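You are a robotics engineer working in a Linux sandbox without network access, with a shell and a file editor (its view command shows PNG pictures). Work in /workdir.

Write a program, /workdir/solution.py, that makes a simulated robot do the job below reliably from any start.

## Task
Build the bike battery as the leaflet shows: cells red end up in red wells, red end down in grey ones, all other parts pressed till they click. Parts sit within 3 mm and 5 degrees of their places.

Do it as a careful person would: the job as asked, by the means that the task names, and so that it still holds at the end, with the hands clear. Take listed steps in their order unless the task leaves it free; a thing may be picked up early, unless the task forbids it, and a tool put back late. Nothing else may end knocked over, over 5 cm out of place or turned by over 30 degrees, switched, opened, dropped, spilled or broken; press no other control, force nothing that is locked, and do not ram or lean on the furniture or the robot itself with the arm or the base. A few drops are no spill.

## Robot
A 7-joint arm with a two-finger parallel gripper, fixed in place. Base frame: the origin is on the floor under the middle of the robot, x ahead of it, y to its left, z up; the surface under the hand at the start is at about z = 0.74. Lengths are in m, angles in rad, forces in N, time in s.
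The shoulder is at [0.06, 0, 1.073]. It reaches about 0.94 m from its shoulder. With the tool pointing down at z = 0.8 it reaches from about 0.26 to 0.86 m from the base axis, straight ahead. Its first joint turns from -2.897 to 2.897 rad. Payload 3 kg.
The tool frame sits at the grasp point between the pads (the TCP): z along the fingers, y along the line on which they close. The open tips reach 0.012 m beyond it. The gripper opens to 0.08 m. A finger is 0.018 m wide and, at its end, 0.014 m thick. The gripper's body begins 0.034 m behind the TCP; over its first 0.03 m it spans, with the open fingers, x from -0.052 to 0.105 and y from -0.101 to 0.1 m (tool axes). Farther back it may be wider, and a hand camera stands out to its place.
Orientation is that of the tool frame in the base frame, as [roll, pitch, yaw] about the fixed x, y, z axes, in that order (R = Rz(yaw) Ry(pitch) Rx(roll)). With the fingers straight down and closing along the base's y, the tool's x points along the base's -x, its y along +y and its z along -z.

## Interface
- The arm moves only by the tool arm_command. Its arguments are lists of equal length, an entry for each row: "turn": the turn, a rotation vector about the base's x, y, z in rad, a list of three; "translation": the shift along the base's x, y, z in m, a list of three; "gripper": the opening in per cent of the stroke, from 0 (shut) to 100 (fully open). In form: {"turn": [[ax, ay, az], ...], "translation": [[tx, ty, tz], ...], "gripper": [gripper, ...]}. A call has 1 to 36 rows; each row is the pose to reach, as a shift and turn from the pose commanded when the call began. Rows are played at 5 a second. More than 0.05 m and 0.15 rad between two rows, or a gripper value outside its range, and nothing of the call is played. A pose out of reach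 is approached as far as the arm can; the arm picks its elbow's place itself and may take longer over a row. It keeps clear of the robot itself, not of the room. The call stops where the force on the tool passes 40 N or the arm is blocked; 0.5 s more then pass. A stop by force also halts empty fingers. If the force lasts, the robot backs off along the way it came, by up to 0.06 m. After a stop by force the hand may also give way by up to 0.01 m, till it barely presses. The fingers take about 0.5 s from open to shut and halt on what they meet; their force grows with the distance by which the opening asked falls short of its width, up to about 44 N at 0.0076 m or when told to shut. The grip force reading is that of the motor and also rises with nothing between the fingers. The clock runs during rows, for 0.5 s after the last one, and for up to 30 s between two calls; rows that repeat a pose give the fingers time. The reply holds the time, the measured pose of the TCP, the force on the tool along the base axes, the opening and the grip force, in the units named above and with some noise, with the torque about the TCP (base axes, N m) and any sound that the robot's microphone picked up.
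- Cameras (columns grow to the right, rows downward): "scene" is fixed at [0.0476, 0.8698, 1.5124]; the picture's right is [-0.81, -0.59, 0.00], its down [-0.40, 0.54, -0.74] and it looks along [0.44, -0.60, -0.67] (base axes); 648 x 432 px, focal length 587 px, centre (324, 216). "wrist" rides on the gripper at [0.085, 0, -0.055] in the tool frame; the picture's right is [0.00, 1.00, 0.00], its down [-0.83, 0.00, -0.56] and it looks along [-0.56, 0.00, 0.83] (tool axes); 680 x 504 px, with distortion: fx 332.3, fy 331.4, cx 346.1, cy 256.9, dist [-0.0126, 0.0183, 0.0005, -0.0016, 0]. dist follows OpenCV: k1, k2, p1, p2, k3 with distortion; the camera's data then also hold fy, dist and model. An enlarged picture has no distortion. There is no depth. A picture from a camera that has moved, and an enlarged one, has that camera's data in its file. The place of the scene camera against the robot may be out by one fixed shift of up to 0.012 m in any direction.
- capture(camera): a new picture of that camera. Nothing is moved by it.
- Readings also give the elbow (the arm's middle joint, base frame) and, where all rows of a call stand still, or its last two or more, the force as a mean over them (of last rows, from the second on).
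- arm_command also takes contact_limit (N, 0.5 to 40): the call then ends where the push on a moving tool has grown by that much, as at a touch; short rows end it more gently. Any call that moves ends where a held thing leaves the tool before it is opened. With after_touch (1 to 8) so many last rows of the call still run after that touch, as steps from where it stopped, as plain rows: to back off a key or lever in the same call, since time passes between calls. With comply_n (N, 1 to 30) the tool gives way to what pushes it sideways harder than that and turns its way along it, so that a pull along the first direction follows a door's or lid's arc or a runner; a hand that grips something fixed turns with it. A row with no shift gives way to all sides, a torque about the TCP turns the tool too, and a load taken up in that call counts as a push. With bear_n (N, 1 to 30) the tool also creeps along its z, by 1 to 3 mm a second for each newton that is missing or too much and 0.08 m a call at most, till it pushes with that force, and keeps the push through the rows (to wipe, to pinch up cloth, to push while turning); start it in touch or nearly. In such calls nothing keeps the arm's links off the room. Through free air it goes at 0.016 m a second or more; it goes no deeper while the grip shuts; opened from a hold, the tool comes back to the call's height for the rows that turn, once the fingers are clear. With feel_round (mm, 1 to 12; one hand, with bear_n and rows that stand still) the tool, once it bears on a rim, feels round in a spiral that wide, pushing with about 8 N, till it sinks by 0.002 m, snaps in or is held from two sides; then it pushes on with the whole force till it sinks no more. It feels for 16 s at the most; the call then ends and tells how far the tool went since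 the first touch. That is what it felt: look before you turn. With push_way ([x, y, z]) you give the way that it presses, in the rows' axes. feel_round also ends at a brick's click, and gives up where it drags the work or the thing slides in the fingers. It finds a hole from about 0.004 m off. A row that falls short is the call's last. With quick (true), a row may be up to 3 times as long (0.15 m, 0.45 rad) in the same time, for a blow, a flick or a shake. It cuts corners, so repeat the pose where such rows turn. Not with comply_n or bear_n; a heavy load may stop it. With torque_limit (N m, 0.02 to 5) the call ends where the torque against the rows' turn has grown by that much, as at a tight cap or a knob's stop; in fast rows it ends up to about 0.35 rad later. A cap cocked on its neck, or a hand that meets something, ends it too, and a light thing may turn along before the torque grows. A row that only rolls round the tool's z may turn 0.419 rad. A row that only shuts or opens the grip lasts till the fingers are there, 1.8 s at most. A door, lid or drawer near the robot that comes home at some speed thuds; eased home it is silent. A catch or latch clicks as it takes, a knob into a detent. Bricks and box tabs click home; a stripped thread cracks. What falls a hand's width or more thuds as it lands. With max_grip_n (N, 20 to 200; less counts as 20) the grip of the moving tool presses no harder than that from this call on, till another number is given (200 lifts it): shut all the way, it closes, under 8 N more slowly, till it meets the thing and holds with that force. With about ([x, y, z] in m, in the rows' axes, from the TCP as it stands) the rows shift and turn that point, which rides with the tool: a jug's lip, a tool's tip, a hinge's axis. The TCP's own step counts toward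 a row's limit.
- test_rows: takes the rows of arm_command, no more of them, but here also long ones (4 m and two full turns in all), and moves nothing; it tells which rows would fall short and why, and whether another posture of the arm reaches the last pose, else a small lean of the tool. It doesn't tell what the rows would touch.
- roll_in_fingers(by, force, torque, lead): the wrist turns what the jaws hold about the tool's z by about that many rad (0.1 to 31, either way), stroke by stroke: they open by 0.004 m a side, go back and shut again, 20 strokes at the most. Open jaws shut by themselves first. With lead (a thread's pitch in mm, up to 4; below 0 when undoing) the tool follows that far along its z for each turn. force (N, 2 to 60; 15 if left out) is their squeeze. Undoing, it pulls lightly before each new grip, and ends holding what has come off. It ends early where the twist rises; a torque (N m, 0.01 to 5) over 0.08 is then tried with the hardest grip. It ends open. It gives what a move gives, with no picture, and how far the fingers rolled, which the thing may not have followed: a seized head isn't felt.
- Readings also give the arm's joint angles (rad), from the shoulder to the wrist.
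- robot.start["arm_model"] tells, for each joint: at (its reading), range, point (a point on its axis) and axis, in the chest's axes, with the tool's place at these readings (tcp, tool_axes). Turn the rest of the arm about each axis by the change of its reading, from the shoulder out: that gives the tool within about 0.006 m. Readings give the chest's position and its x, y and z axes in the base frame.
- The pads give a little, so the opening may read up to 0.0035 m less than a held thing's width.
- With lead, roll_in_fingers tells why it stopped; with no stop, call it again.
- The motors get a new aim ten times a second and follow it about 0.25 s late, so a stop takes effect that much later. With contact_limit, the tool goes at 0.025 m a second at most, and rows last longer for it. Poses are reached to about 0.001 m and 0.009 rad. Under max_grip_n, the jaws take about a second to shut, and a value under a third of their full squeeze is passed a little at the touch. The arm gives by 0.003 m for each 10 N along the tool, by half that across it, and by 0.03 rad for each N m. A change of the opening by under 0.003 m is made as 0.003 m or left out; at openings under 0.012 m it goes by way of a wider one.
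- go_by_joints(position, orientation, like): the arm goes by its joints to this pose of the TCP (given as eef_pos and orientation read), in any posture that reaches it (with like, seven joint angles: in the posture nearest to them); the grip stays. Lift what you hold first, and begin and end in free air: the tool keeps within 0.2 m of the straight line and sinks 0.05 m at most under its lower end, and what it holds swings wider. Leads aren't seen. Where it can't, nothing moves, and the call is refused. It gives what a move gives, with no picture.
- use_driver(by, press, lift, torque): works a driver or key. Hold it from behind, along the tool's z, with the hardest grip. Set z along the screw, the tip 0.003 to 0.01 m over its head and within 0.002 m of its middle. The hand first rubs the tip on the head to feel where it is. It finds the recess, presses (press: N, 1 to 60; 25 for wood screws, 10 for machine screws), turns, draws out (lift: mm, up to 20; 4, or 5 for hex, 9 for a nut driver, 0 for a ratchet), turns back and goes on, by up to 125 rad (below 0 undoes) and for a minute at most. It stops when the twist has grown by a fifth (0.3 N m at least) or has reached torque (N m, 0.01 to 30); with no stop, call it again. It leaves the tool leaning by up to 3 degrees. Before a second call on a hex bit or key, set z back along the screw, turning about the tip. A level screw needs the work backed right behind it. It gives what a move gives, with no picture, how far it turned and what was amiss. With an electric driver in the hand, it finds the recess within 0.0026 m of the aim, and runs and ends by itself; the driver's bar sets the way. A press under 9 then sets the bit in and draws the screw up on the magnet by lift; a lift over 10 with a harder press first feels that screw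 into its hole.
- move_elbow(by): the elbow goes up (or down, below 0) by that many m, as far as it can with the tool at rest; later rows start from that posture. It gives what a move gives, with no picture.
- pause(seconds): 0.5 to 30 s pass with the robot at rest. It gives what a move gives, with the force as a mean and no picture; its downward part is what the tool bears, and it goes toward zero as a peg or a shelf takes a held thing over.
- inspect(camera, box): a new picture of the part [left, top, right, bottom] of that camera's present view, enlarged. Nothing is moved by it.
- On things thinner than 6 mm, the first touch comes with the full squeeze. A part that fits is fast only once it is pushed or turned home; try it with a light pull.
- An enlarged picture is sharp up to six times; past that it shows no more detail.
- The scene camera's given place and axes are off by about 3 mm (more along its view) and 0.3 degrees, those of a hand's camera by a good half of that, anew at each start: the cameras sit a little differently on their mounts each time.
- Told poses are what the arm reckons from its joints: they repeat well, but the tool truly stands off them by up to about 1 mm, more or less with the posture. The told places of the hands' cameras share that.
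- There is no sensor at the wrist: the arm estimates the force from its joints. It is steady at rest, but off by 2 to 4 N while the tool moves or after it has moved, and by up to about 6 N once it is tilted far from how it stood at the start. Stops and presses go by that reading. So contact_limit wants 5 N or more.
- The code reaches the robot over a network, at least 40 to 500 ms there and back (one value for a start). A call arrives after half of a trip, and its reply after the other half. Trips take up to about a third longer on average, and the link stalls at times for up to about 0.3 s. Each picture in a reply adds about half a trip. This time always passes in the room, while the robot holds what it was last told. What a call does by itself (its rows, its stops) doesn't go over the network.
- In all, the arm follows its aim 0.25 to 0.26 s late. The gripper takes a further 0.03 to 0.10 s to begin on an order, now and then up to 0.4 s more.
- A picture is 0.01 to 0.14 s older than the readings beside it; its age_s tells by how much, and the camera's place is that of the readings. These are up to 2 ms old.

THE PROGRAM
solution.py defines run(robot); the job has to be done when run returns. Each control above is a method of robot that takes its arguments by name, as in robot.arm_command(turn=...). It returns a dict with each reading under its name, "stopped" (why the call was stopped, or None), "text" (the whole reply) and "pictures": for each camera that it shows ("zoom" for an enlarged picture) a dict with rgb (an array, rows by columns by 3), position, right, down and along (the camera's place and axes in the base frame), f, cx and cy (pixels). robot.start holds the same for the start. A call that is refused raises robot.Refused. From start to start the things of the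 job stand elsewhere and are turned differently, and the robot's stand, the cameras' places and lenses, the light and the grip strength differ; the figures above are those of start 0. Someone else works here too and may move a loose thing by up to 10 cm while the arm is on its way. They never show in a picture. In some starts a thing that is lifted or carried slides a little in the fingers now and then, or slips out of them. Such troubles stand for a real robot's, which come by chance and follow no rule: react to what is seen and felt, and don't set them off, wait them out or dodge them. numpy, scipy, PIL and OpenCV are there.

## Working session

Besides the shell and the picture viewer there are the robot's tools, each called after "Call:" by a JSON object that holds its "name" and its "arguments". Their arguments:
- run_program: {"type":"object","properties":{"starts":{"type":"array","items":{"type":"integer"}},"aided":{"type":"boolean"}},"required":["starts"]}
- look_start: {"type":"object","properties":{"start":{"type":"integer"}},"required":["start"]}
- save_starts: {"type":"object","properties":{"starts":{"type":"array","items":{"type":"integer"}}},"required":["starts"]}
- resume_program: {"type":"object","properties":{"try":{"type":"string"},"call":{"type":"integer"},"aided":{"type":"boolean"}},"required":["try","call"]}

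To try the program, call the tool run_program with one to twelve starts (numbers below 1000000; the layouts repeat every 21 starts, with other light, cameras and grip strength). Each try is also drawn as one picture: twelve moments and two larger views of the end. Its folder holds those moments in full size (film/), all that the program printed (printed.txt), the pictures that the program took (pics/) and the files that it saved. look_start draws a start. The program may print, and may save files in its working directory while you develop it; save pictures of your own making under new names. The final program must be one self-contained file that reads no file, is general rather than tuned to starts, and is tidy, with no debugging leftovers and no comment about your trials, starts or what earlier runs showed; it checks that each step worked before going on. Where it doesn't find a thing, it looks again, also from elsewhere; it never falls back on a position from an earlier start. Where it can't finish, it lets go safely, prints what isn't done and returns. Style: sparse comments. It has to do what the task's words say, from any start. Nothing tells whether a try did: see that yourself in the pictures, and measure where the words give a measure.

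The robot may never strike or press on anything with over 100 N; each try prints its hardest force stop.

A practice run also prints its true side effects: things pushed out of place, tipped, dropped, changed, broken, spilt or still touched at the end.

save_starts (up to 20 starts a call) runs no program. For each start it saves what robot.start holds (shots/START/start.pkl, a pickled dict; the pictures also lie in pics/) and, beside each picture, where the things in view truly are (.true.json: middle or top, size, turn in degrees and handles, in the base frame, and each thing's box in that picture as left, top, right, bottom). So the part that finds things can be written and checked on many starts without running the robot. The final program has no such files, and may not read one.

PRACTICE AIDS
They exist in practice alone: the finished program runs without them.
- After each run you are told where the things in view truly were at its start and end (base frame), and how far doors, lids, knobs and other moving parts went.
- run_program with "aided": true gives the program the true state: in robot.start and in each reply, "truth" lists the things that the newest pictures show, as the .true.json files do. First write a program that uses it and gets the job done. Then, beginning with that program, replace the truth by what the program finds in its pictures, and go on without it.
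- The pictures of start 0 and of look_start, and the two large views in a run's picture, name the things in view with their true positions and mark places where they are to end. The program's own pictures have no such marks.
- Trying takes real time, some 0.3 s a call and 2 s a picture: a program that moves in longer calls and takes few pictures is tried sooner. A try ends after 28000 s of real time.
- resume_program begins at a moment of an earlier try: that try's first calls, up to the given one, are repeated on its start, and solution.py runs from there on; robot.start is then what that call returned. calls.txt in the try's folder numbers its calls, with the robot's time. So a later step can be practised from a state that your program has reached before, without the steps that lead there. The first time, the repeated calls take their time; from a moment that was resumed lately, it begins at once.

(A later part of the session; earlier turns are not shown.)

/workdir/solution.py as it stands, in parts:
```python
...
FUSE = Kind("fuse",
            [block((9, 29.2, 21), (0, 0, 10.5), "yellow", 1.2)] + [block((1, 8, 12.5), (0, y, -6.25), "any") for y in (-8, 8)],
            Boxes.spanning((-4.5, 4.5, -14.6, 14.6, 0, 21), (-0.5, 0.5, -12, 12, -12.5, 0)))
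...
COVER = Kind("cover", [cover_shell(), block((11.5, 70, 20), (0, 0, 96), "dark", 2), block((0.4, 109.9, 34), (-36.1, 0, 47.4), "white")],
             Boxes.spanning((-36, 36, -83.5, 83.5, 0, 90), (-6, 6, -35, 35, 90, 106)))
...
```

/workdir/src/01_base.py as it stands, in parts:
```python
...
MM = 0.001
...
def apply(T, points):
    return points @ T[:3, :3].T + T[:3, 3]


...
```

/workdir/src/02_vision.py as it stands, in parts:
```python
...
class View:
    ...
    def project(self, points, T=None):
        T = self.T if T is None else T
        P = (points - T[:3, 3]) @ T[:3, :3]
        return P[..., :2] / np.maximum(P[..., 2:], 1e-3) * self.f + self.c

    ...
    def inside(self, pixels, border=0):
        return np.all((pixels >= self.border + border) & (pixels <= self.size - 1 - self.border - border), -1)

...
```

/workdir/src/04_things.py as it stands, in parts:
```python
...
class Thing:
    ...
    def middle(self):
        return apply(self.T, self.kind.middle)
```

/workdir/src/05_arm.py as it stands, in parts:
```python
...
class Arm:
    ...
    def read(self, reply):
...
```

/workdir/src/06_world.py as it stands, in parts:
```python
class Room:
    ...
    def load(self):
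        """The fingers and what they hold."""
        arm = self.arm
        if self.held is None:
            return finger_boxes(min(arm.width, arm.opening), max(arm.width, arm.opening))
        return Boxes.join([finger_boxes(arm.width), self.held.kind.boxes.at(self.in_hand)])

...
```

```bash
cd /workdir && cat src/07_find.py dev/common.py dev/d3.py dev/x_survey.py
```

```text
# ---------------------------------------------------------------- finding things

class Hull:
    """A grid over the table that tells how well each place shows a colour in the views that see it."""
    STEP = 3 * MM

    def __init__(self, views, origin, low, high, least=2):
        self.views, self.origin = views, origin @ shift(low)
        self.shape = (np.ceil((np.array(high) - low) / self.STEP).astype(int) + 1)[::-1]
        self.seen = [self.spread(view, view.free()) for view in views]
        count = np.sum(self.seen, 0, dtype=np.float32)
        self.share = np.where(count >= least, 1 / (255 * np.maximum(count, 1)), 0).astype(np.float32)
        self.volumes = {}

    def spread(self, view, image):
        P = view.K @ (inv(view.T) @ self.origin)[:3] * (self.STEP, self.STEP, self.STEP, 1)
        layers = np.array([cv2.warpPerspective(image, np.c_[P[:, :2], P[:, 2] * k + P[:, 3]], self.shape[:0:-1].tolist(),
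                                               flags=cv2.INTER_LINEAR | cv2.WARP_INVERSE_MAP) for k in range(self.shape[0])])
        return layers * (np.add.outer(P[2, 1] * np.arange(self.shape[1]), P[2, 0] * np.arange(self.shape[2])) + P[2, 3] > 0.05)

    def of(self, colour):
        if colour not in self.volumes:
            total = np.zeros(self.shape, np.uint16)
            for view, seen in zip(self.views, self.seen):
                total += self.spread(view, view.score(colour)) * seen
            self.volumes[colour] = total * self.share
        return self.volumes[colour]

    def mean(self, colour, places, points):
        """The mean score of the points, set down at each of the places (x, y in grid steps)."""
        steps = np.round(points / self.STEP).astype(int)
        steps = steps[steps[:, 2] < self.shape[0]]
        x, y = (np.clip(places[:, k, None] + steps[:, k], 0, self.shape[2 - k] - 1) for k in (0, 1))
        return self.of(colour)[np.maximum(steps[:, 2], 0), y, x].mean(1)

    def table(self):
        """The table top as a mask, with all that stands on it."""
        bare = cv2.morphologyEx((self.of("table")[0] > 0.6).astype(np.uint8), cv2.MORPH_OPEN, np.ones((9, 9), np.uint8))
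        outlines = cv2.findContours(bare, cv2.RETR_EXTERNAL, cv2.CHAIN_APPROX_SIMPLE)[0]
        large = [o for o in outlines if cv2.contourArea(o) * self.STEP ** 2 > 0.02]
        return cv2.fillConvexPoly(0 * bare, cv2.convexHull(np.vstack(large)), 1) if large else 0 * bare + 1

    def search(self, kind, limit):
        """Likely poses of a kind of thing, the best first, with their scores."""
        grain = kind.grain
        stride = int(round(grain / self.STEP))
        main = next(iter(kind.marks))
        table = self.table()
        found = [np.zeros((0, 5))]
        for number, rest in enumerate(kind.rests):
            corners = apply(rest, kind.points)
            low, high = (int(max(z, 0) / self.STEP + 0.5) for z in (corners[:, 2].min(), corners[:, 2].max()))
            top = cv2.dilate(self.of(main)[low:high + 1].max(0), np.ones((2 * stride + 1,) * 2, np.uint8)) * table
            places = np.argwhere(top[::stride, ::stride] > 0.45)[:, ::-1] * stride
            inner, outer = rim(corners, grain)
            count = 1 if kind.round and abs(rest[2, 2]) > 0.99 else int(2 * np.pi * kind.radius / (1.6 * grain)) + 1
            for yaw in np.arange(count) * 2 * np.pi / count:
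                R = turn(Z * yaw)
                score = 0.4 * self.mean(main, places, apply(R, inner)) - 0.6 * self.mean(main, places, apply(R, outer))
                good = score > 0
                at, score = places[good], score[good]
                for colour, points in kind.marks.items():
                    score += (0.6 if colour == main else 0.4) * self.mean(colour, at, apply(R @ rest, points))
                found.append(np.c_[score, at, 0 * score + yaw, 0 * score + number][score > limit])
        found = np.vstack(found)
        found = found[np.argsort(-found[:, 0])]
        while len(found):
            score, x, y, yaw, number = found[0]
            yield score, self.origin @ shift(x * self.STEP, y * self.STEP, 0) @ turn(Z * yaw) @ kind.rests[int(number)]
            close = np.hypot(found[:, 1] - x, found[:, 2] - y) * self.STEP < 0.45 * kind.radius
            found = found[~(close & (found[:, 4] == number) & (np.cos(found[:, 3] - yaw) > 0.5))]


def rim(corners, grain):
    """Points just inside and just outside a thing's outline as seen from above."""
    ring = corners[cv2.convexHull((corners[:, :2] / MM).astype(np.float32), returnPoints=False)[:, 0]]
    ring[:, 2] = [corners[np.linalg.norm(corners[:, :2] - p[:2], axis=1) < MM, 2].mean() for p in ring]
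    ring = np.vstack([ring, ring[0]])
    ends = np.r_[0, np.cumsum(np.linalg.norm(np.diff(ring[:, :2], axis=0), axis=1))]
    at = (np.arange(28) + 0.5) / 28 * ends[-1]
    points = np.stack([np.interp(at, ends, c) for c in ring.T], 1)
    side = np.diff(ring, axis=0)[np.searchsorted(ends, at) - 1]
    out = np.c_[side[:, 1], -side[:, 0], 0 * at] / np.linalg.norm(side[:, :2], axis=1)[:, None]
    return points - out * grain * 0.8, points + out * grain * 1.6


def likeness(views, kind, T, others=()):
    """How well the views show a thing's colours where it is taken to be; nan if none of them sees it."""
    scores = []
    for view in views:
        for colour, marks in kind.marks.items():
            points = apply(T, marks)
            pixels = view.project(points)
            seen = view.inside(pixels, 1) & ~covered(view, points, others)
            eye = apply(inv(T), view.T[:3, 3])
            entries = np.array([solid.cuts(eye, marks, 0) for solid in kind.solids])
            seen &= np.array([solid.colour == colour for solid in kind.solids])[entries.argmin(0)]
            u, v = pixels[seen].round().astype(int).T
            scores += list(colour_score(view.rgb[v, u], colour)) if seen.any() else []
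    return np.mean(scores) if len(scores) >= 8 else np.nan


def shapes(things, near, but=None):
    """The things round a place that may hide it."""
    return [(t.kind.solids, t.T) for t in things if t is not but and np.linalg.norm(t.middle() - near) < t.kind.radius + 0.15]


def judged(views, kind, T, others):
    """A pose fitted to the views, with how well it agrees with them."""
    reaches = np.geomspace(2 * kind.grain, 2 * MM, 6)
    lean = (0, 0, 0) if kind in FURNITURE else (0.01, 0.2, 0.2)
    T, _ = fit(views, kind.solids, T, (0.02, 0.02, 0, 0, 0, 0.3), reaches[:3], others)
    T, share = fit(views, kind.solids, T, (0.02, 0.02, *lean, 0.3), reaches[3:], others)
    return share * np.nan_to_num(likeness(views, kind, T, others)), T


def levelled(thing, table, things):
    """Sets a thing square on what it stands on, if it is nearly so."""
    up = thing.T[2, :3]
    axis = thing.T[:3, np.abs(up).argmax()] * np.sign(up[np.abs(up).argmax()])
    if thing.kind.round and abs(up[2]) < 0.5:
        axis = unit(Z - thing.T[:3, 2] * up[2])
    middle, floor = thing.middle(), table
    for other in things:
        if abs(up[2]) > 0.9 and (thing.kind, other.kind) in SOCKETS and other.boxes().distance(middle[None] * (1, 1, 0) + table * Z).min() < MM:
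            floor += SOCKETS[thing.kind, other.kind] * MM
    T = shift(middle) @ turn(np.cross(axis, Z)) @ shift(-middle) @ thing.T
    drop = apply(T, thing.kind.points)[:, 2].min() - floor
    thing.level = axis[2] > np.cos(8 * DEG) and abs(drop) < (8 if floor > table else 5) * MM
    if thing.level:
        thing.T = shift(0, 0, -drop) @ T
    return thing


def locate(hull, kind, count, known):
    """Up to so many things of a kind, apart from the known things."""
    guesses = list(itertools.islice(hull.search(kind, 0.3), 40 * count + 20))
    for stand in (t for t in known if kind is BOARD and t.kind is STAND):
        seats = [stand.T @ shift(x * MM, 0, 8 * MM) for x in (-31.5, 31.5)]
        guesses.insert(0, (9, max(seats, key=lambda T: np.nan_to_num(likeness(hull.views, kind, T)))))
    things = []
    for _ in range(count + 5):
        obstacles = Boxes.join(t.boxes() for t in known + things if (kind, t.kind) not in SOCKETS)
        guesses = [g for g in guesses if kind.boxes.at(g[1]).gaps(obstacles).min() > -0.004 - kind.grain]
        if not guesses or len(things) == count:
            break
        top, middle = guesses[0][0], apply(guesses[0][1], kind.middle)
        near = [np.linalg.norm(apply(T, kind.middle) - middle) < 0.5 * kind.radius for _, T in guesses]
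        rivals = [T for (score, T), n in zip(guesses, near) if n and score > top - 0.16][:8]
        if kind in (COVER, FUSE):
            rivals += [shift(middle) @ turn(Z * a * DEG) @ shift(-middle) @ rivals[0] for a in (90, 180, 270)]
        guesses = [g for g, n in zip(guesses, near) if not n]
        others = shapes(known + things, middle)
        merit, T = max((judged(hull.views, kind, T, others) for T in rivals), key=lambda r: r[0])
        if merit > 0.2:
            things.append(Thing(kind, T))
        LOG.append((kind.name, top, len(rivals), merit, T))
    return things


LOG = []


def find_case(view, table):
    """The case, by the chequer of its red wells."""
    centre = view.on_level([view.c], table)[0]
    hull = Hull([view], shift(centre), (-0.5, -0.5, 0.033), (0.5, 0.5, 0.033), 1)
    red = cv2.blur(hull.of("red")[0], (7, 7))
    best = []
    for yaw in np.arange(0, 360, 6) * DEG:
        R = turn(Z * yaw)
        at = [np.roll(red, -np.round(apply(R, np.array([x, y, 0]) * MM)[:2] / hull.STEP).astype(int), (1, 0)) for x, y, _ in WELLS]
        reds = np.array([a for a, w in zip(at, WELLS) if w[2]])
        score = reds.min(0) + reds.mean(0) - 2 * np.mean([a for a, w in zip(at, WELLS) if not w[2]], 0)
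        j, i = np.unravel_index(score.argmax(), score.shape)
        best.append((score[j, i], hull.origin @ shift(i * hull.STEP, j * hull.STEP, -0.033) @ R))
    score, T = max(best, key=lambda b: b[0])
    if score < 0.4:
        return None
    T, share = fit([view], CASE.solids, T, (0.02, 0.02, 0, 0, 0, 0.2), np.array([7, 5, 3, 3, 2]) * MM)
    return T if share > 0.35 else None


def calibrate(views, T):
    """Fits the camera's seat on the hand and the case's pose together."""
    correction, total = np.eye(4), np.zeros(12)
    slack = np.array([0.02, 0.02, 0.02, 0, 0, 0.1] + [0.003] * 3 + [0.005] * 3)
    share = 0
    for reach in np.array([6, 5, 3, 2, 1.2, 0.8, 0.6, 0.5]) * MM:
        seen = [(v, m) for v in views for m in [measure(v, CASE.solids, T, (), reach)] if m]

        def misses(x):
            moved, seat = nudged(T, x[:6]), nudged(correction, x[6:])
            return np.concatenate([((v.project(apply(moved, m[0]), v.told @ seat) * m[1]).sum(1) - m[2]) * m[4] for v, m in seen])

        weights = np.concatenate([m[3] for _, m in seen])
        x, left = solve(misses, weights, slack, total, max(reach / 4, 0.15 * MM))
        T, correction, total = nudged(T, x[:6]), nudged(correction, x[6:]), total + x
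        for view in views:
            view.T = view.told @ correction
        share = np.mean((weights > 0.2) & (np.abs(left) < 0.4 * MM))
    return T, correction, share


import glob, pickle, sys, time
for f in sorted(glob.glob('/workdir/src/0*.py')): exec(compile(open(f).read(), f, 'exec'))
sys.path.insert(0,'/workdir/dev')
from tile import tile
np.set_printoptions(precision=2,suppress=True,linewidth=200)
def mkview(d, width=0.08, gains=np.ones(3)):
    G=d['given']
    v = View(dict(rgb=d['rgb'],f=d['f'][0],fy=d['f'][1],cx=d['c'][0]+.5,cy=d['c'][1]+.5,dist=d['dist'],down=G[:3,1],along=G[:3,2],position=G[:3,3]),gains)
    v.T,v.told,v.hand=d['T'],d['told'],d['hand']; v.width=width; v.hidden=[(finger_solids(width), v.hand)]
    return v
def bgr(v): return np.ascontiguousarray((v.rgb[:,:,::-1]*255).clip(0,255).astype(np.uint8))
def draw(v,solids,T,others=(),im=None,col=(255,255,0)):
    if im is None: im=bgr(v)
    pts,n,k=outline(v,solids,T,others,3)
    for u in v.project(apply(T,pts)): cv2.circle(im,tuple(np.int32(u*16)),12,col,-1,cv2.LINE_AA,4)
    return im
def survey(s):
    d=glob.glob(f'/workdir/runs/00[89]_start{s}/log.pkl')[0]
    B,C,log=pickle.load(open(d,'rb'))
    V=[]
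    for t,x in log:
        v=mkview(x,gains=balance(log[0][1]['rgb'])); v.tag=t; V.append(v)
    return B,C,V
def truth(s):
    import json
    out=[]
    for f in glob.glob(f'/workdir/shots/{s}/pics/*.true.json'):
        for t in json.load(open(f))['things']:
            if not any(o['name']==t['name'] and o['centre']==t['centre'] for o in out): out.append(t)
    return out
def rect(v,T,xr,yr,z,res):
    xs=np.arange(xr[0],xr[1],res); ys=np.arange(yr[0],yr[1],res)
    G=np.stack(list(np.meshgrid(xs,ys,indexing='ij'))+[np.full((len(xs),len(ys)),z)],-1)*MM
    u=v.project(apply(T,G)).astype(np.float32)
    return cv2.remap(bgr(v),u[...,0],u[...,1],cv2.INTER_CUBIC)
def shapefit(views,make,x0,T,slack,xs,reaches,others=()):
    x0=np.array(x0,float); xs=np.array(xs,float); n=len(x0)
    for reach in reaches:
        S=make(x0); dS=[make(x0+np.eye(n)[i]*0.01) for i in range(n)]
        seen=[]
        for iv,v in enumerate(views):
            m=measure(v,S,T,others,reach)
            if not m: continue
            allp=np.vstack([s.points for s in S if s.colour]); dall=np.stack([(np.vstack([s.points for s in d if s.colour])-allp)/1e-5 for d in dS],-1)
            sc=max(v.depth(T[:3,3]),0.03)/v.f[0]
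            _,_,piece=outline(v,S,T,others,max(2.5,0.5*MM/sc))
            own=np.concatenate([np.full(len(s.points),k) for k,s in enumerate(S) if s.colour])
            d=np.linalg.norm(m[0][:,None]-allp[None],axis=2)+(piece[:,None]!=own[None])*1
            i0=d.argmin(1); a=allp[i0]; e=m[0]-a; f=allp[None]-a[:,None]
            L=np.linalg.norm(f,axis=2)+1e-12
            bad=np.linalg.norm(e,axis=1)[:,None]+d-L+(L<1e-9); i1=bad.argmin(1); t=(np.linalg.norm(e,axis=1)/L[np.arange(len(i1)),i1]).clip(0,1)[:,None,None]
            seen.append((v,m,dall[i0]*(1-t)+dall[i1]*t))
        def misses(x):
            M=nudged(T,x[:6])
            return np.concatenate([((v.project(apply(M,m[0]+dp@x[6:]))*m[1]).sum(1)-m[2])*m[4] for v,m,dp in seen])
        w=np.concatenate([m[3] for _,m,_ in seen])
        x,left=solve(misses,w,np.r_[slack,xs*MM],np.zeros(6+n),max(reach/4,2e-4))
        T=nudged(T,x[:6]); x0=x0+x[6:]/MM
    k=w>0.2
    print('pose',T[:3,3]*1000,Rotation.from_matrix(T[:3,:3]).as_euler('xyz',degrees=True),'x',x0,'found',k.mean().round(2),'mad mm',(np.median(np.abs(left[k]))/MM).round(3))
    return x0,T
KINDS={k.name:k for k in (CASE,CELL,BRIDGE,BOARD,FUSE,CAP,COVER,TRAY,STAND,LEAFLET)}
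def world(s):
    B,C,L,mask,origin=pickle.load(open(f'/workdir/dev/world{s}.pkl','rb'))
    things=[]
    for n,T,l in L:
        t=Thing(KINDS[n],T); t.level=l; things.append(t)
    return B,C,things,mask,origin
def crops(S,p,r,things=(),n=8,size=200):
    row=[]
    for v in S:
        u=v.project(p[None])[0]
        if v.inside(u,0):
            im=bgr(v); w=int(2*r*v.f[0]/v.depth(p)); k=size/w
            im=cv2.warpAffine(im,np.array([[k,0,size/2-k*u[0]],[0,k,size/2-k*u[1]]]),(size,size),flags=cv2.INTER_CUBIC)
            for t in things:
                pts,_,_=outline(v,t.kind.solids,t.T,(),3)
                for q in v.project(apply(t.T,pts)): cv2.circle(im,tuple(np.int32((q-u)*k+size/2)),1,(255,0,255),-1)
            row.append(im)
    return (row+[np.zeros((size,size,3),np.uint8)]*n)[:n]
exec(open('/workdir/dev/common.py').read())
names={CELL:'battery cell',BRIDGE:'cell bridge',BOARD:'control board'}
for s in map(int,sys.argv[1:]):
    B,C,V=survey(s); S=[v for v in V if v.tag!='cal']; t0=time.time()
    H=Hull(S,B,(-0.27,-0.72,0),(0.54,0.72,0.1)); tr=truth(s)
    m=np.argwhere(H.table())*3; line=f'{s} table x {m[:,1].min()-270} {m[:,1].max()-270} y {m[:,0].min()-720} {m[:,0].max()-720}'
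    known=[Thing(CASE,B)]
    for k,n in ((LEAFLET,1),(COVER,1),(TRAY,1),(STAND,1),(CELL,10),(BRIDGE,5),(FUSE,1),(CAP,1),(BOARD,1)):
        LOG.clear(); new=locate(H,k,n,known); 
        if k not in FURNITURE: [levelled(t,B[2,3],known) for t in new]
        known+=new
        line+=f' | {k.name[-5:]} {len(new)}/{len(LOG)} {min(l[3] for l in LOG):.2f}'+(f' L{sum(not t.level for t in new)}' if k not in FURNITURE and not all(t.level for t in new) else '')
        if k in names:
            P=np.array([t['centre'] for t in tr if t['name']==names[k]]); TT=[t for t in tr if t['name']==names[k]]
            e=[np.linalg.norm(P-t.middle(),axis=1) for t in new]; line+=f' e{max(x.min() for x in e)/MM:.1f}'
            if any(abs(np.degrees(np.arccos(t.T[2,2].clip(-1,1)))-TT[x.argmin()]['tilt'])>4 for t,x in zip(new,e)): line+=' TILT'
        if k in (FUSE,CAP,COVER): line+=' '+'xyz'[np.abs(new[0].T[2,:3]).argmax()]
    print(line,f'{time.time()-t0:.0f}s',flush=True)
    pickle.dump((B,C,[(t.kind.name,t.T,t.level) for t in known],H.table(),H.origin),open(f'/workdir/dev/world{s}.pkl','wb'))
    ims=[]
    for k in (FUSE,COVER):
        t=[t for t in known if t.kind is k][0]; v=min(S,key=lambda v:np.linalg.norm(v.project(t.middle()[None])[0]-(340,200)))
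        w=int(k.radius*2.6*332/v.depth(t.middle())); ims.append(cv2.resize(cv2.getRectSubPix(draw(v,k.solids,t.T,col=(255,0,255)),(w,w),tuple(v.project(t.middle()[None])[0])),(160,160),interpolation=cv2.INTER_CUBIC))
    cv2.imwrite(f'/workdir/v/s{s:02d}.png',np.hstack(ims))
import pickle, time
np.set_printoptions(precision=2, suppress=True, linewidth=200)
def run(robot):
    arm = Arm(robot); room = Room(arm)
    log = []
    def keep(tag, v):
        log.append((tag, v)); return v
    scene = View(robot.start["pictures"]["scene"])
    aim = scene.on_level([scene.c], room.table)[0]
    out = unit((aim - room.kin.shoulder) * (1, 1, 0))
    eye = room.kin.shoulder * (1, 1, 0) + 0.33 * out + Z * (room.table + 0.42)
    room.travel(*room.viewpoint(eye, aim, out))
    v = keep('first', arm.capture())
    B = find_case(v, room.table)
    room.things.append(Thing(CASE, B))
    room.walls = [Boxes.spanning((230, 600, -330, 330, 0, 150), (300, 600, -330, 330, 0, 330), (-400, 300, -600, 600, 0, 100)).at(B)]
    views = []
    mid = apply(B, Z * 0.035)
    for yaw, tilt, off in ((-60, 0, (0, 0.08, -0.14)), (0, -30, (0, 0, -0.16)), (0, 0, (0, -0.1, -0.14)), (0, 0, (0.08, 0.1, -0.13)), (90, 0, (0.08, 0, -0.13)),
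                           (90, 25, (0, 0, -0.16)), (170, 0, (0, 0.1, -0.14)), (170, -30, (0, -0.05, -0.16))):
        T = shift(mid) @ pose(B[:3, :3]) @ turn(Z * yaw * DEG) @ frame(Y, -Z) @ turn(Y * tilt * DEG) @ shift(*off)
        q = room.kin.solve(T)
        if q is None or room.kin.strain(q) > 2 or room.arm_gaps(q, room.obstacles(), room.load())[0] < 0.01: print('skip', yaw, tilt); continue
        room.travel(T, q)
        views.append(keep('cal', arm.zoom(apply(B, CASE.points), 0.01)))
    for ex, ey, tx, ty, s in [(-200, 400, 50, 400, 1), (-200, 140, 50, 140, 1), (-200, -140, 50, -140, 1), (-200, -400, 50, -400, 1),
                              (140, -330, 20, -400, -1), (100, -80, 0, -150, -1), (100, 80, 0, 150, -1), (140, 330, 20, 400, -1)]:
        T, q = room.viewpoint(apply(B, np.array([ex, ey, 420]) * MM), apply(B, np.array([tx, ty, 0]) * MM), s * B[:3, 0])
        room.travel(T, q)
        keep('survey', arm.capture())
    arm.learning = False
    for _, v in log: arm.corrected(v)
    B, arm.correction, share = calibrate(views, B)
    for _, v in log: arm.corrected(v)
    print('cal', B[:3, 3] / MM, turn_of(B) / DEG, arm.correction[:3, 3] / MM, turn_of(arm.correction) / DEG, round(share, 2), len(views), arm.reply['time'])
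    pickle.dump((B, arm.correction, [(t, {k: getattr(v, k) for k in ('rgb','size','f','c','dist','given','told','T','hand')}) for t, v in log]), open('log.pkl', 'wb'))
```

View /workdir/start0/pics/000_scene.png

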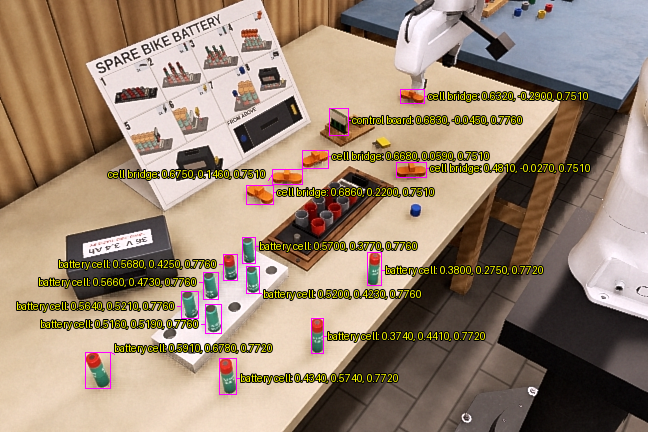

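```bash
cd /workdir && cat > dev/s1.py <<'EOF'
exec(open('/workdir/dev/common.py').read())
B,C,V=survey(int(sys.argv[1]))
S=[v for v in V if v.tag!='cal']
ims=[cv2.resize(bgr(v),(510,378),interpolation=cv2.INTER_AREA) for v in S]
cv2.imwrite('/workdir/v/a.png',np.vstack([np.hstack(ims[i:i+3]) for i in (0,3,6)]))
EOF
export OMP_NUM_THREADS=1 OPENBLAS_NUM_THREADS=1; python dev/s1.py 13; ls shots shots/0 shots/0/pics; python -c "
import json
d=json.load(open('/workdir/shots/0/pics/000_scene.true.json'))
for t in d['things']: print(t)
print({k:v for k,v in d.items() if k!='things'})
"
```

```text
shots:
0
1
10
11
12
13
14
15
16
17
18
19
2
3
4
5
6
7
8
9

shots/0:
pics
start.pkl

shots/0/pics:
000_scene.json
000_scene.png
000_scene.true.json
000_wrist.json
000_wrist.png
000_wrist.true.json
{'name': 'battery cell', 'centre': [0.434, 0.574, 0.772], 'size': [0.018, 0.018, 0.065], 'yaw': -21.0, 'tilt': 0, 'foot_top_z': [0.74, 0.805], 'box': [219, 358, 236, 394]}
{'name': 'battery cell', 'centre': [0.591, 0.678, 0.772], 'size': [0.018, 0.018, 0.065], 'yaw': 74.0, 'tilt': 0, 'foot_top_z': [0.74, 0.805], 'box': [85, 352, 110, 388]}
{'name': 'battery cell', 'centre': [0.516, 0.519, 0.776], 'size': [0.018, 0.018, 0.065], 'yaw': -13.0, 'tilt': 180, 'foot_top_z': [0.744, 0.809], 'box': [205, 304, 221, 333]}
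{'name': 'battery cell', 'centre': [0.564, 0.521, 0.776], 'size': [0.018, 0.018, 0.065], 'yaw': 24.0, 'tilt': 180, 'foot_top_z': [0.744, 0.809], 'box': [181, 291, 198, 318]}
{'name': 'battery cell', 'centre': [0.374, 0.441, 0.772], 'size': [0.018, 0.018, 0.065], 'yaw': 147.0, 'tilt': 0, 'foot_top_z': [0.74, 0.805], 'box': [311, 318, 323, 353]}
{'name': 'battery cell', 'centre': [0.566, 0.473, 0.776], 'size': [0.018, 0.018, 0.065], 'yaw': 98.0, 'tilt': 180, 'foot_top_z': [0.744, 0.809], 'box': [203, 272, 218, 299]}
{'name': 'battery cell', 'centre': [0.52, 0.423, 0.776], 'size': [0.018, 0.018, 0.065], 'yaw': 135.0, 'tilt': 180, 'foot_top_z': [0.744, 0.809], 'box': [246, 266, 259, 293]}
{'name': 'battery cell', 'centre': [0.568, 0.425, 0.776], 'size': [0.018, 0.018, 0.065], 'yaw': 172.0, 'tilt': 0, 'foot_top_z': [0.744, 0.809], 'box': [223, 254, 237, 280]}
{'name': 'battery cell', 'centre': [0.38, 0.275, 0.772], 'size': [0.018, 0.018, 0.065], 'yaw': -13.0, 'tilt': 0, 'foot_top_z': [0.74, 0.805], 'box': [367, 252, 381, 285]}
{'name': 'battery cell', 'centre': [0.57, 0.377, 0.776], 'size': [0.018, 0.018, 0.065], 'yaw': -114.0, 'tilt': 180, 'foot_top_z': [0.744, 0.809], 'box': [242, 237, 255, 263]}
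{'name': 'cell bridge', 'centre': [0.686, 0.22, 0.751], 'size': [0.024, 0.062, 0.023], 'yaw': -91.0, 'tilt': 0, 'foot_top_z': [0.74, 0.763], 'box': [246, 185, 273, 204]}
{'name': 'cell bridge', 'centre': [0.675, 0.146, 0.751], 'size': [0.024, 0.062, 0.023], 'yaw': -58.0, 'tilt': 0, 'foot_top_z': [0.74, 0.763], 'box': [272, 169, 302, 184]}
{'name': 'cell bridge', 'centre': [0.481, -0.027, 0.751], 'size': [0.024, 0.062, 0.023], 'yaw': -49.0, 'tilt': 0, 'foot_top_z': [0.74, 0.763], 'box': [396, 162, 426, 177]}
{'name': 'cell bridge', 'centre': [0.668, 0.059, 0.751], 'size': [0.024, 0.062, 0.023], 'yaw': 161.0, 'tilt': 0, 'foot_top_z': [0.74, 0.763], 'box': [302, 150, 328, 168]}
{'name': 'cell bridge', 'centre': [0.632, -0.29, 0.751], 'size': [0.024, 0.062, 0.023], 'yaw': -87.0, 'tilt': 0, 'foot_top_z': [0.74, 0.763], 'box': [400, 89, 424, 103]}
{'name': 'control board', 'centre': [0.683, -0.045, 0.776], 'size': [0.01, 0.05, 0.056], 'yaw': -101.0, 'tilt': 0, 'foot_top_z': [0.748, 0.804], 'box': [329, 108, 348, 135]}
{'time_s': 0.0}
```

View /workdir/v/a.png

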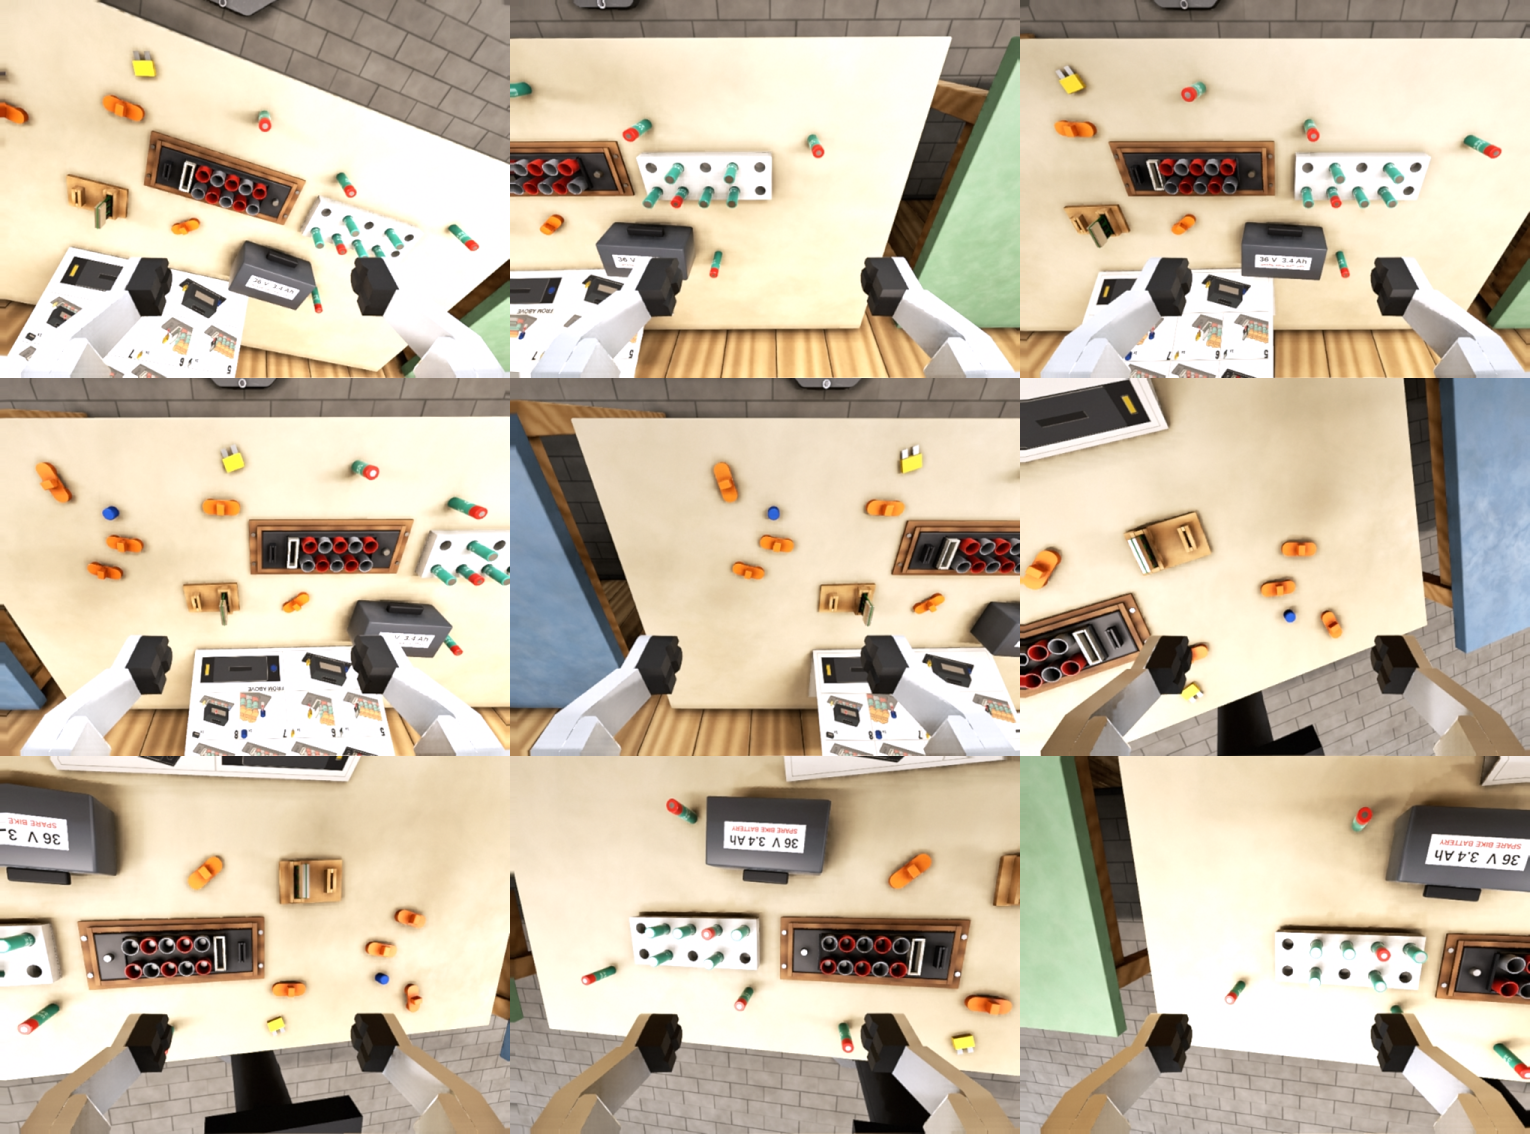

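```bash
cd /workdir && cat > dev/s2.py <<'EOF'
exec(open('/workdir/dev/common.py').read())
rows=[]
for s in range(0,20):
    B,C,V=survey(s); S=[v for v in V if v.tag!='cal']
    _,_,things,_,_=world(s)
    t=[t for t in things if t.kind is FUSE][0]
    S=sorted(S,key=lambda v:np.linalg.norm(v.project(t.middle()[None])[0]-(340,220)))
    rows.append(np.hstack(crops(S,t.middle(),0.032,n=3,size=110)))
cv2.imwrite('/workdir/v/a.png',np.vstack([np.hstack(rows[i:i+4]) for i in range(0,20,4)]))
for s in (6,13,3,10,18):
    B,C,V=survey(s); S=[v for v in V if v.tag!='cal']
    _,_,things,_,_=world(s)
    t=[t for t in things if t.kind is COVER][0]
    out=[]
    for v in S:
        u=v.project(apply(t.T,np.array([[-36,0,12],[-36,65,45],[-36,-65,45],[0,0,104],[0,50,90]])*MM))
        if v.inside(u,3).all():
            u=u.round().astype(int); out.append(cv2.cvtColor(v.rgb[u[:,1],u[:,0]][None].astype(np.float32),cv2.COLOR_RGB2HSV)[0].ravel())
    print(s); print(np.array(out)[:4])
EOF
export OMP_NUM_THREADS=1 OPENBLAS_NUM_THREADS=1; python dev/s2.py
```

```text
6
[[238.87   0.09   0.33  14.25   0.11   0.88  37.39   0.3    0.58  52.93   0.02   0.68  44.03   0.03   0.88]
 [232.73   0.11   0.3   16.5    0.09   0.89  40.68   0.23   0.71  32.82   0.22   0.14  33.5    0.04   0.46]
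 [239.01   0.1    0.34  19.81   0.07   0.93  37.15   0.31   0.6   73.09   0.02   0.79  64.6    0.02   0.91]
 [238.36   0.11   0.38  26.08   0.04   0.87  23.69   0.15   0.07 212.27   0.03   0.65  55.06   0.01   0.74]]
13
[[ 21.04   0.14   0.39 286.66   0.05   0.44 335.1    0.04   0.44 351.36   0.08   0.34 321.76   0.04   0.37]
 [359.49   0.03   0.22 300.8    0.04   0.42  25.08   0.17   0.31  19.6    0.12   0.16 274.6    0.04   0.32]
 [ 18.54   0.11   0.35 307.17   0.04   0.36 337.21   0.04   0.38  15.08   0.13   0.18 336.14   0.02   0.29]
 [300.     0.     1.   346.7    0.04   0.28 334.69   0.04   0.45   6.12   0.11   0.27 328.57   0.03   0.38]]
3
[[233.83   0.04   0.41  23.8    0.09   0.23 325.06   0.14   0.06  14.25   0.11   0.19 209.71   0.03   0.37]
 [231.89   0.04   0.34 227.11   0.04   0.29 331.36   0.03   0.31   8.84   0.11   0.13  36.79   0.02   0.32]
 [221.99   0.07   0.42 225.21   0.02   0.37 262.85   0.02   0.37  15.22   0.13   0.17 228.31   0.03   0.32]
 [211.04   0.05   0.41  41.51   0.13   0.22 293.39   0.09   0.06  36.1    0.13   0.17 217.27   0.04   0.37]]
10
[[  7.38   0.1    0.23 318.38   0.07   0.27 284.     0.02   0.24 359.61   0.08   0.13   7.6    0.08   0.23]
 [ 26.73   0.16   0.23 305.24   0.03   0.27 260.12   0.01   0.29  23.24   0.27   0.11 354.08   0.06   0.22]
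 [ 27.28   0.19   0.29 342.3    0.04   0.31 286.03   0.07   0.31  39.32   0.19   0.14   6.17   0.06   0.23]
 [  8.91   0.13   0.22 309.51   0.04   0.27 229.98   0.02   0.33  29.4    0.13   0.24  23.5    0.22   0.41]]
18
[[273.81   0.04   0.37 282.38   0.05   0.35 317.72   0.02   0.44  29.71   0.52   0.08  26.95   0.08   0.27]
 [262.66   0.02   0.42 265.58   0.05   0.47   1.68   0.03   0.38  27.53   0.28   0.22 258.4    0.03   0.49]]
```

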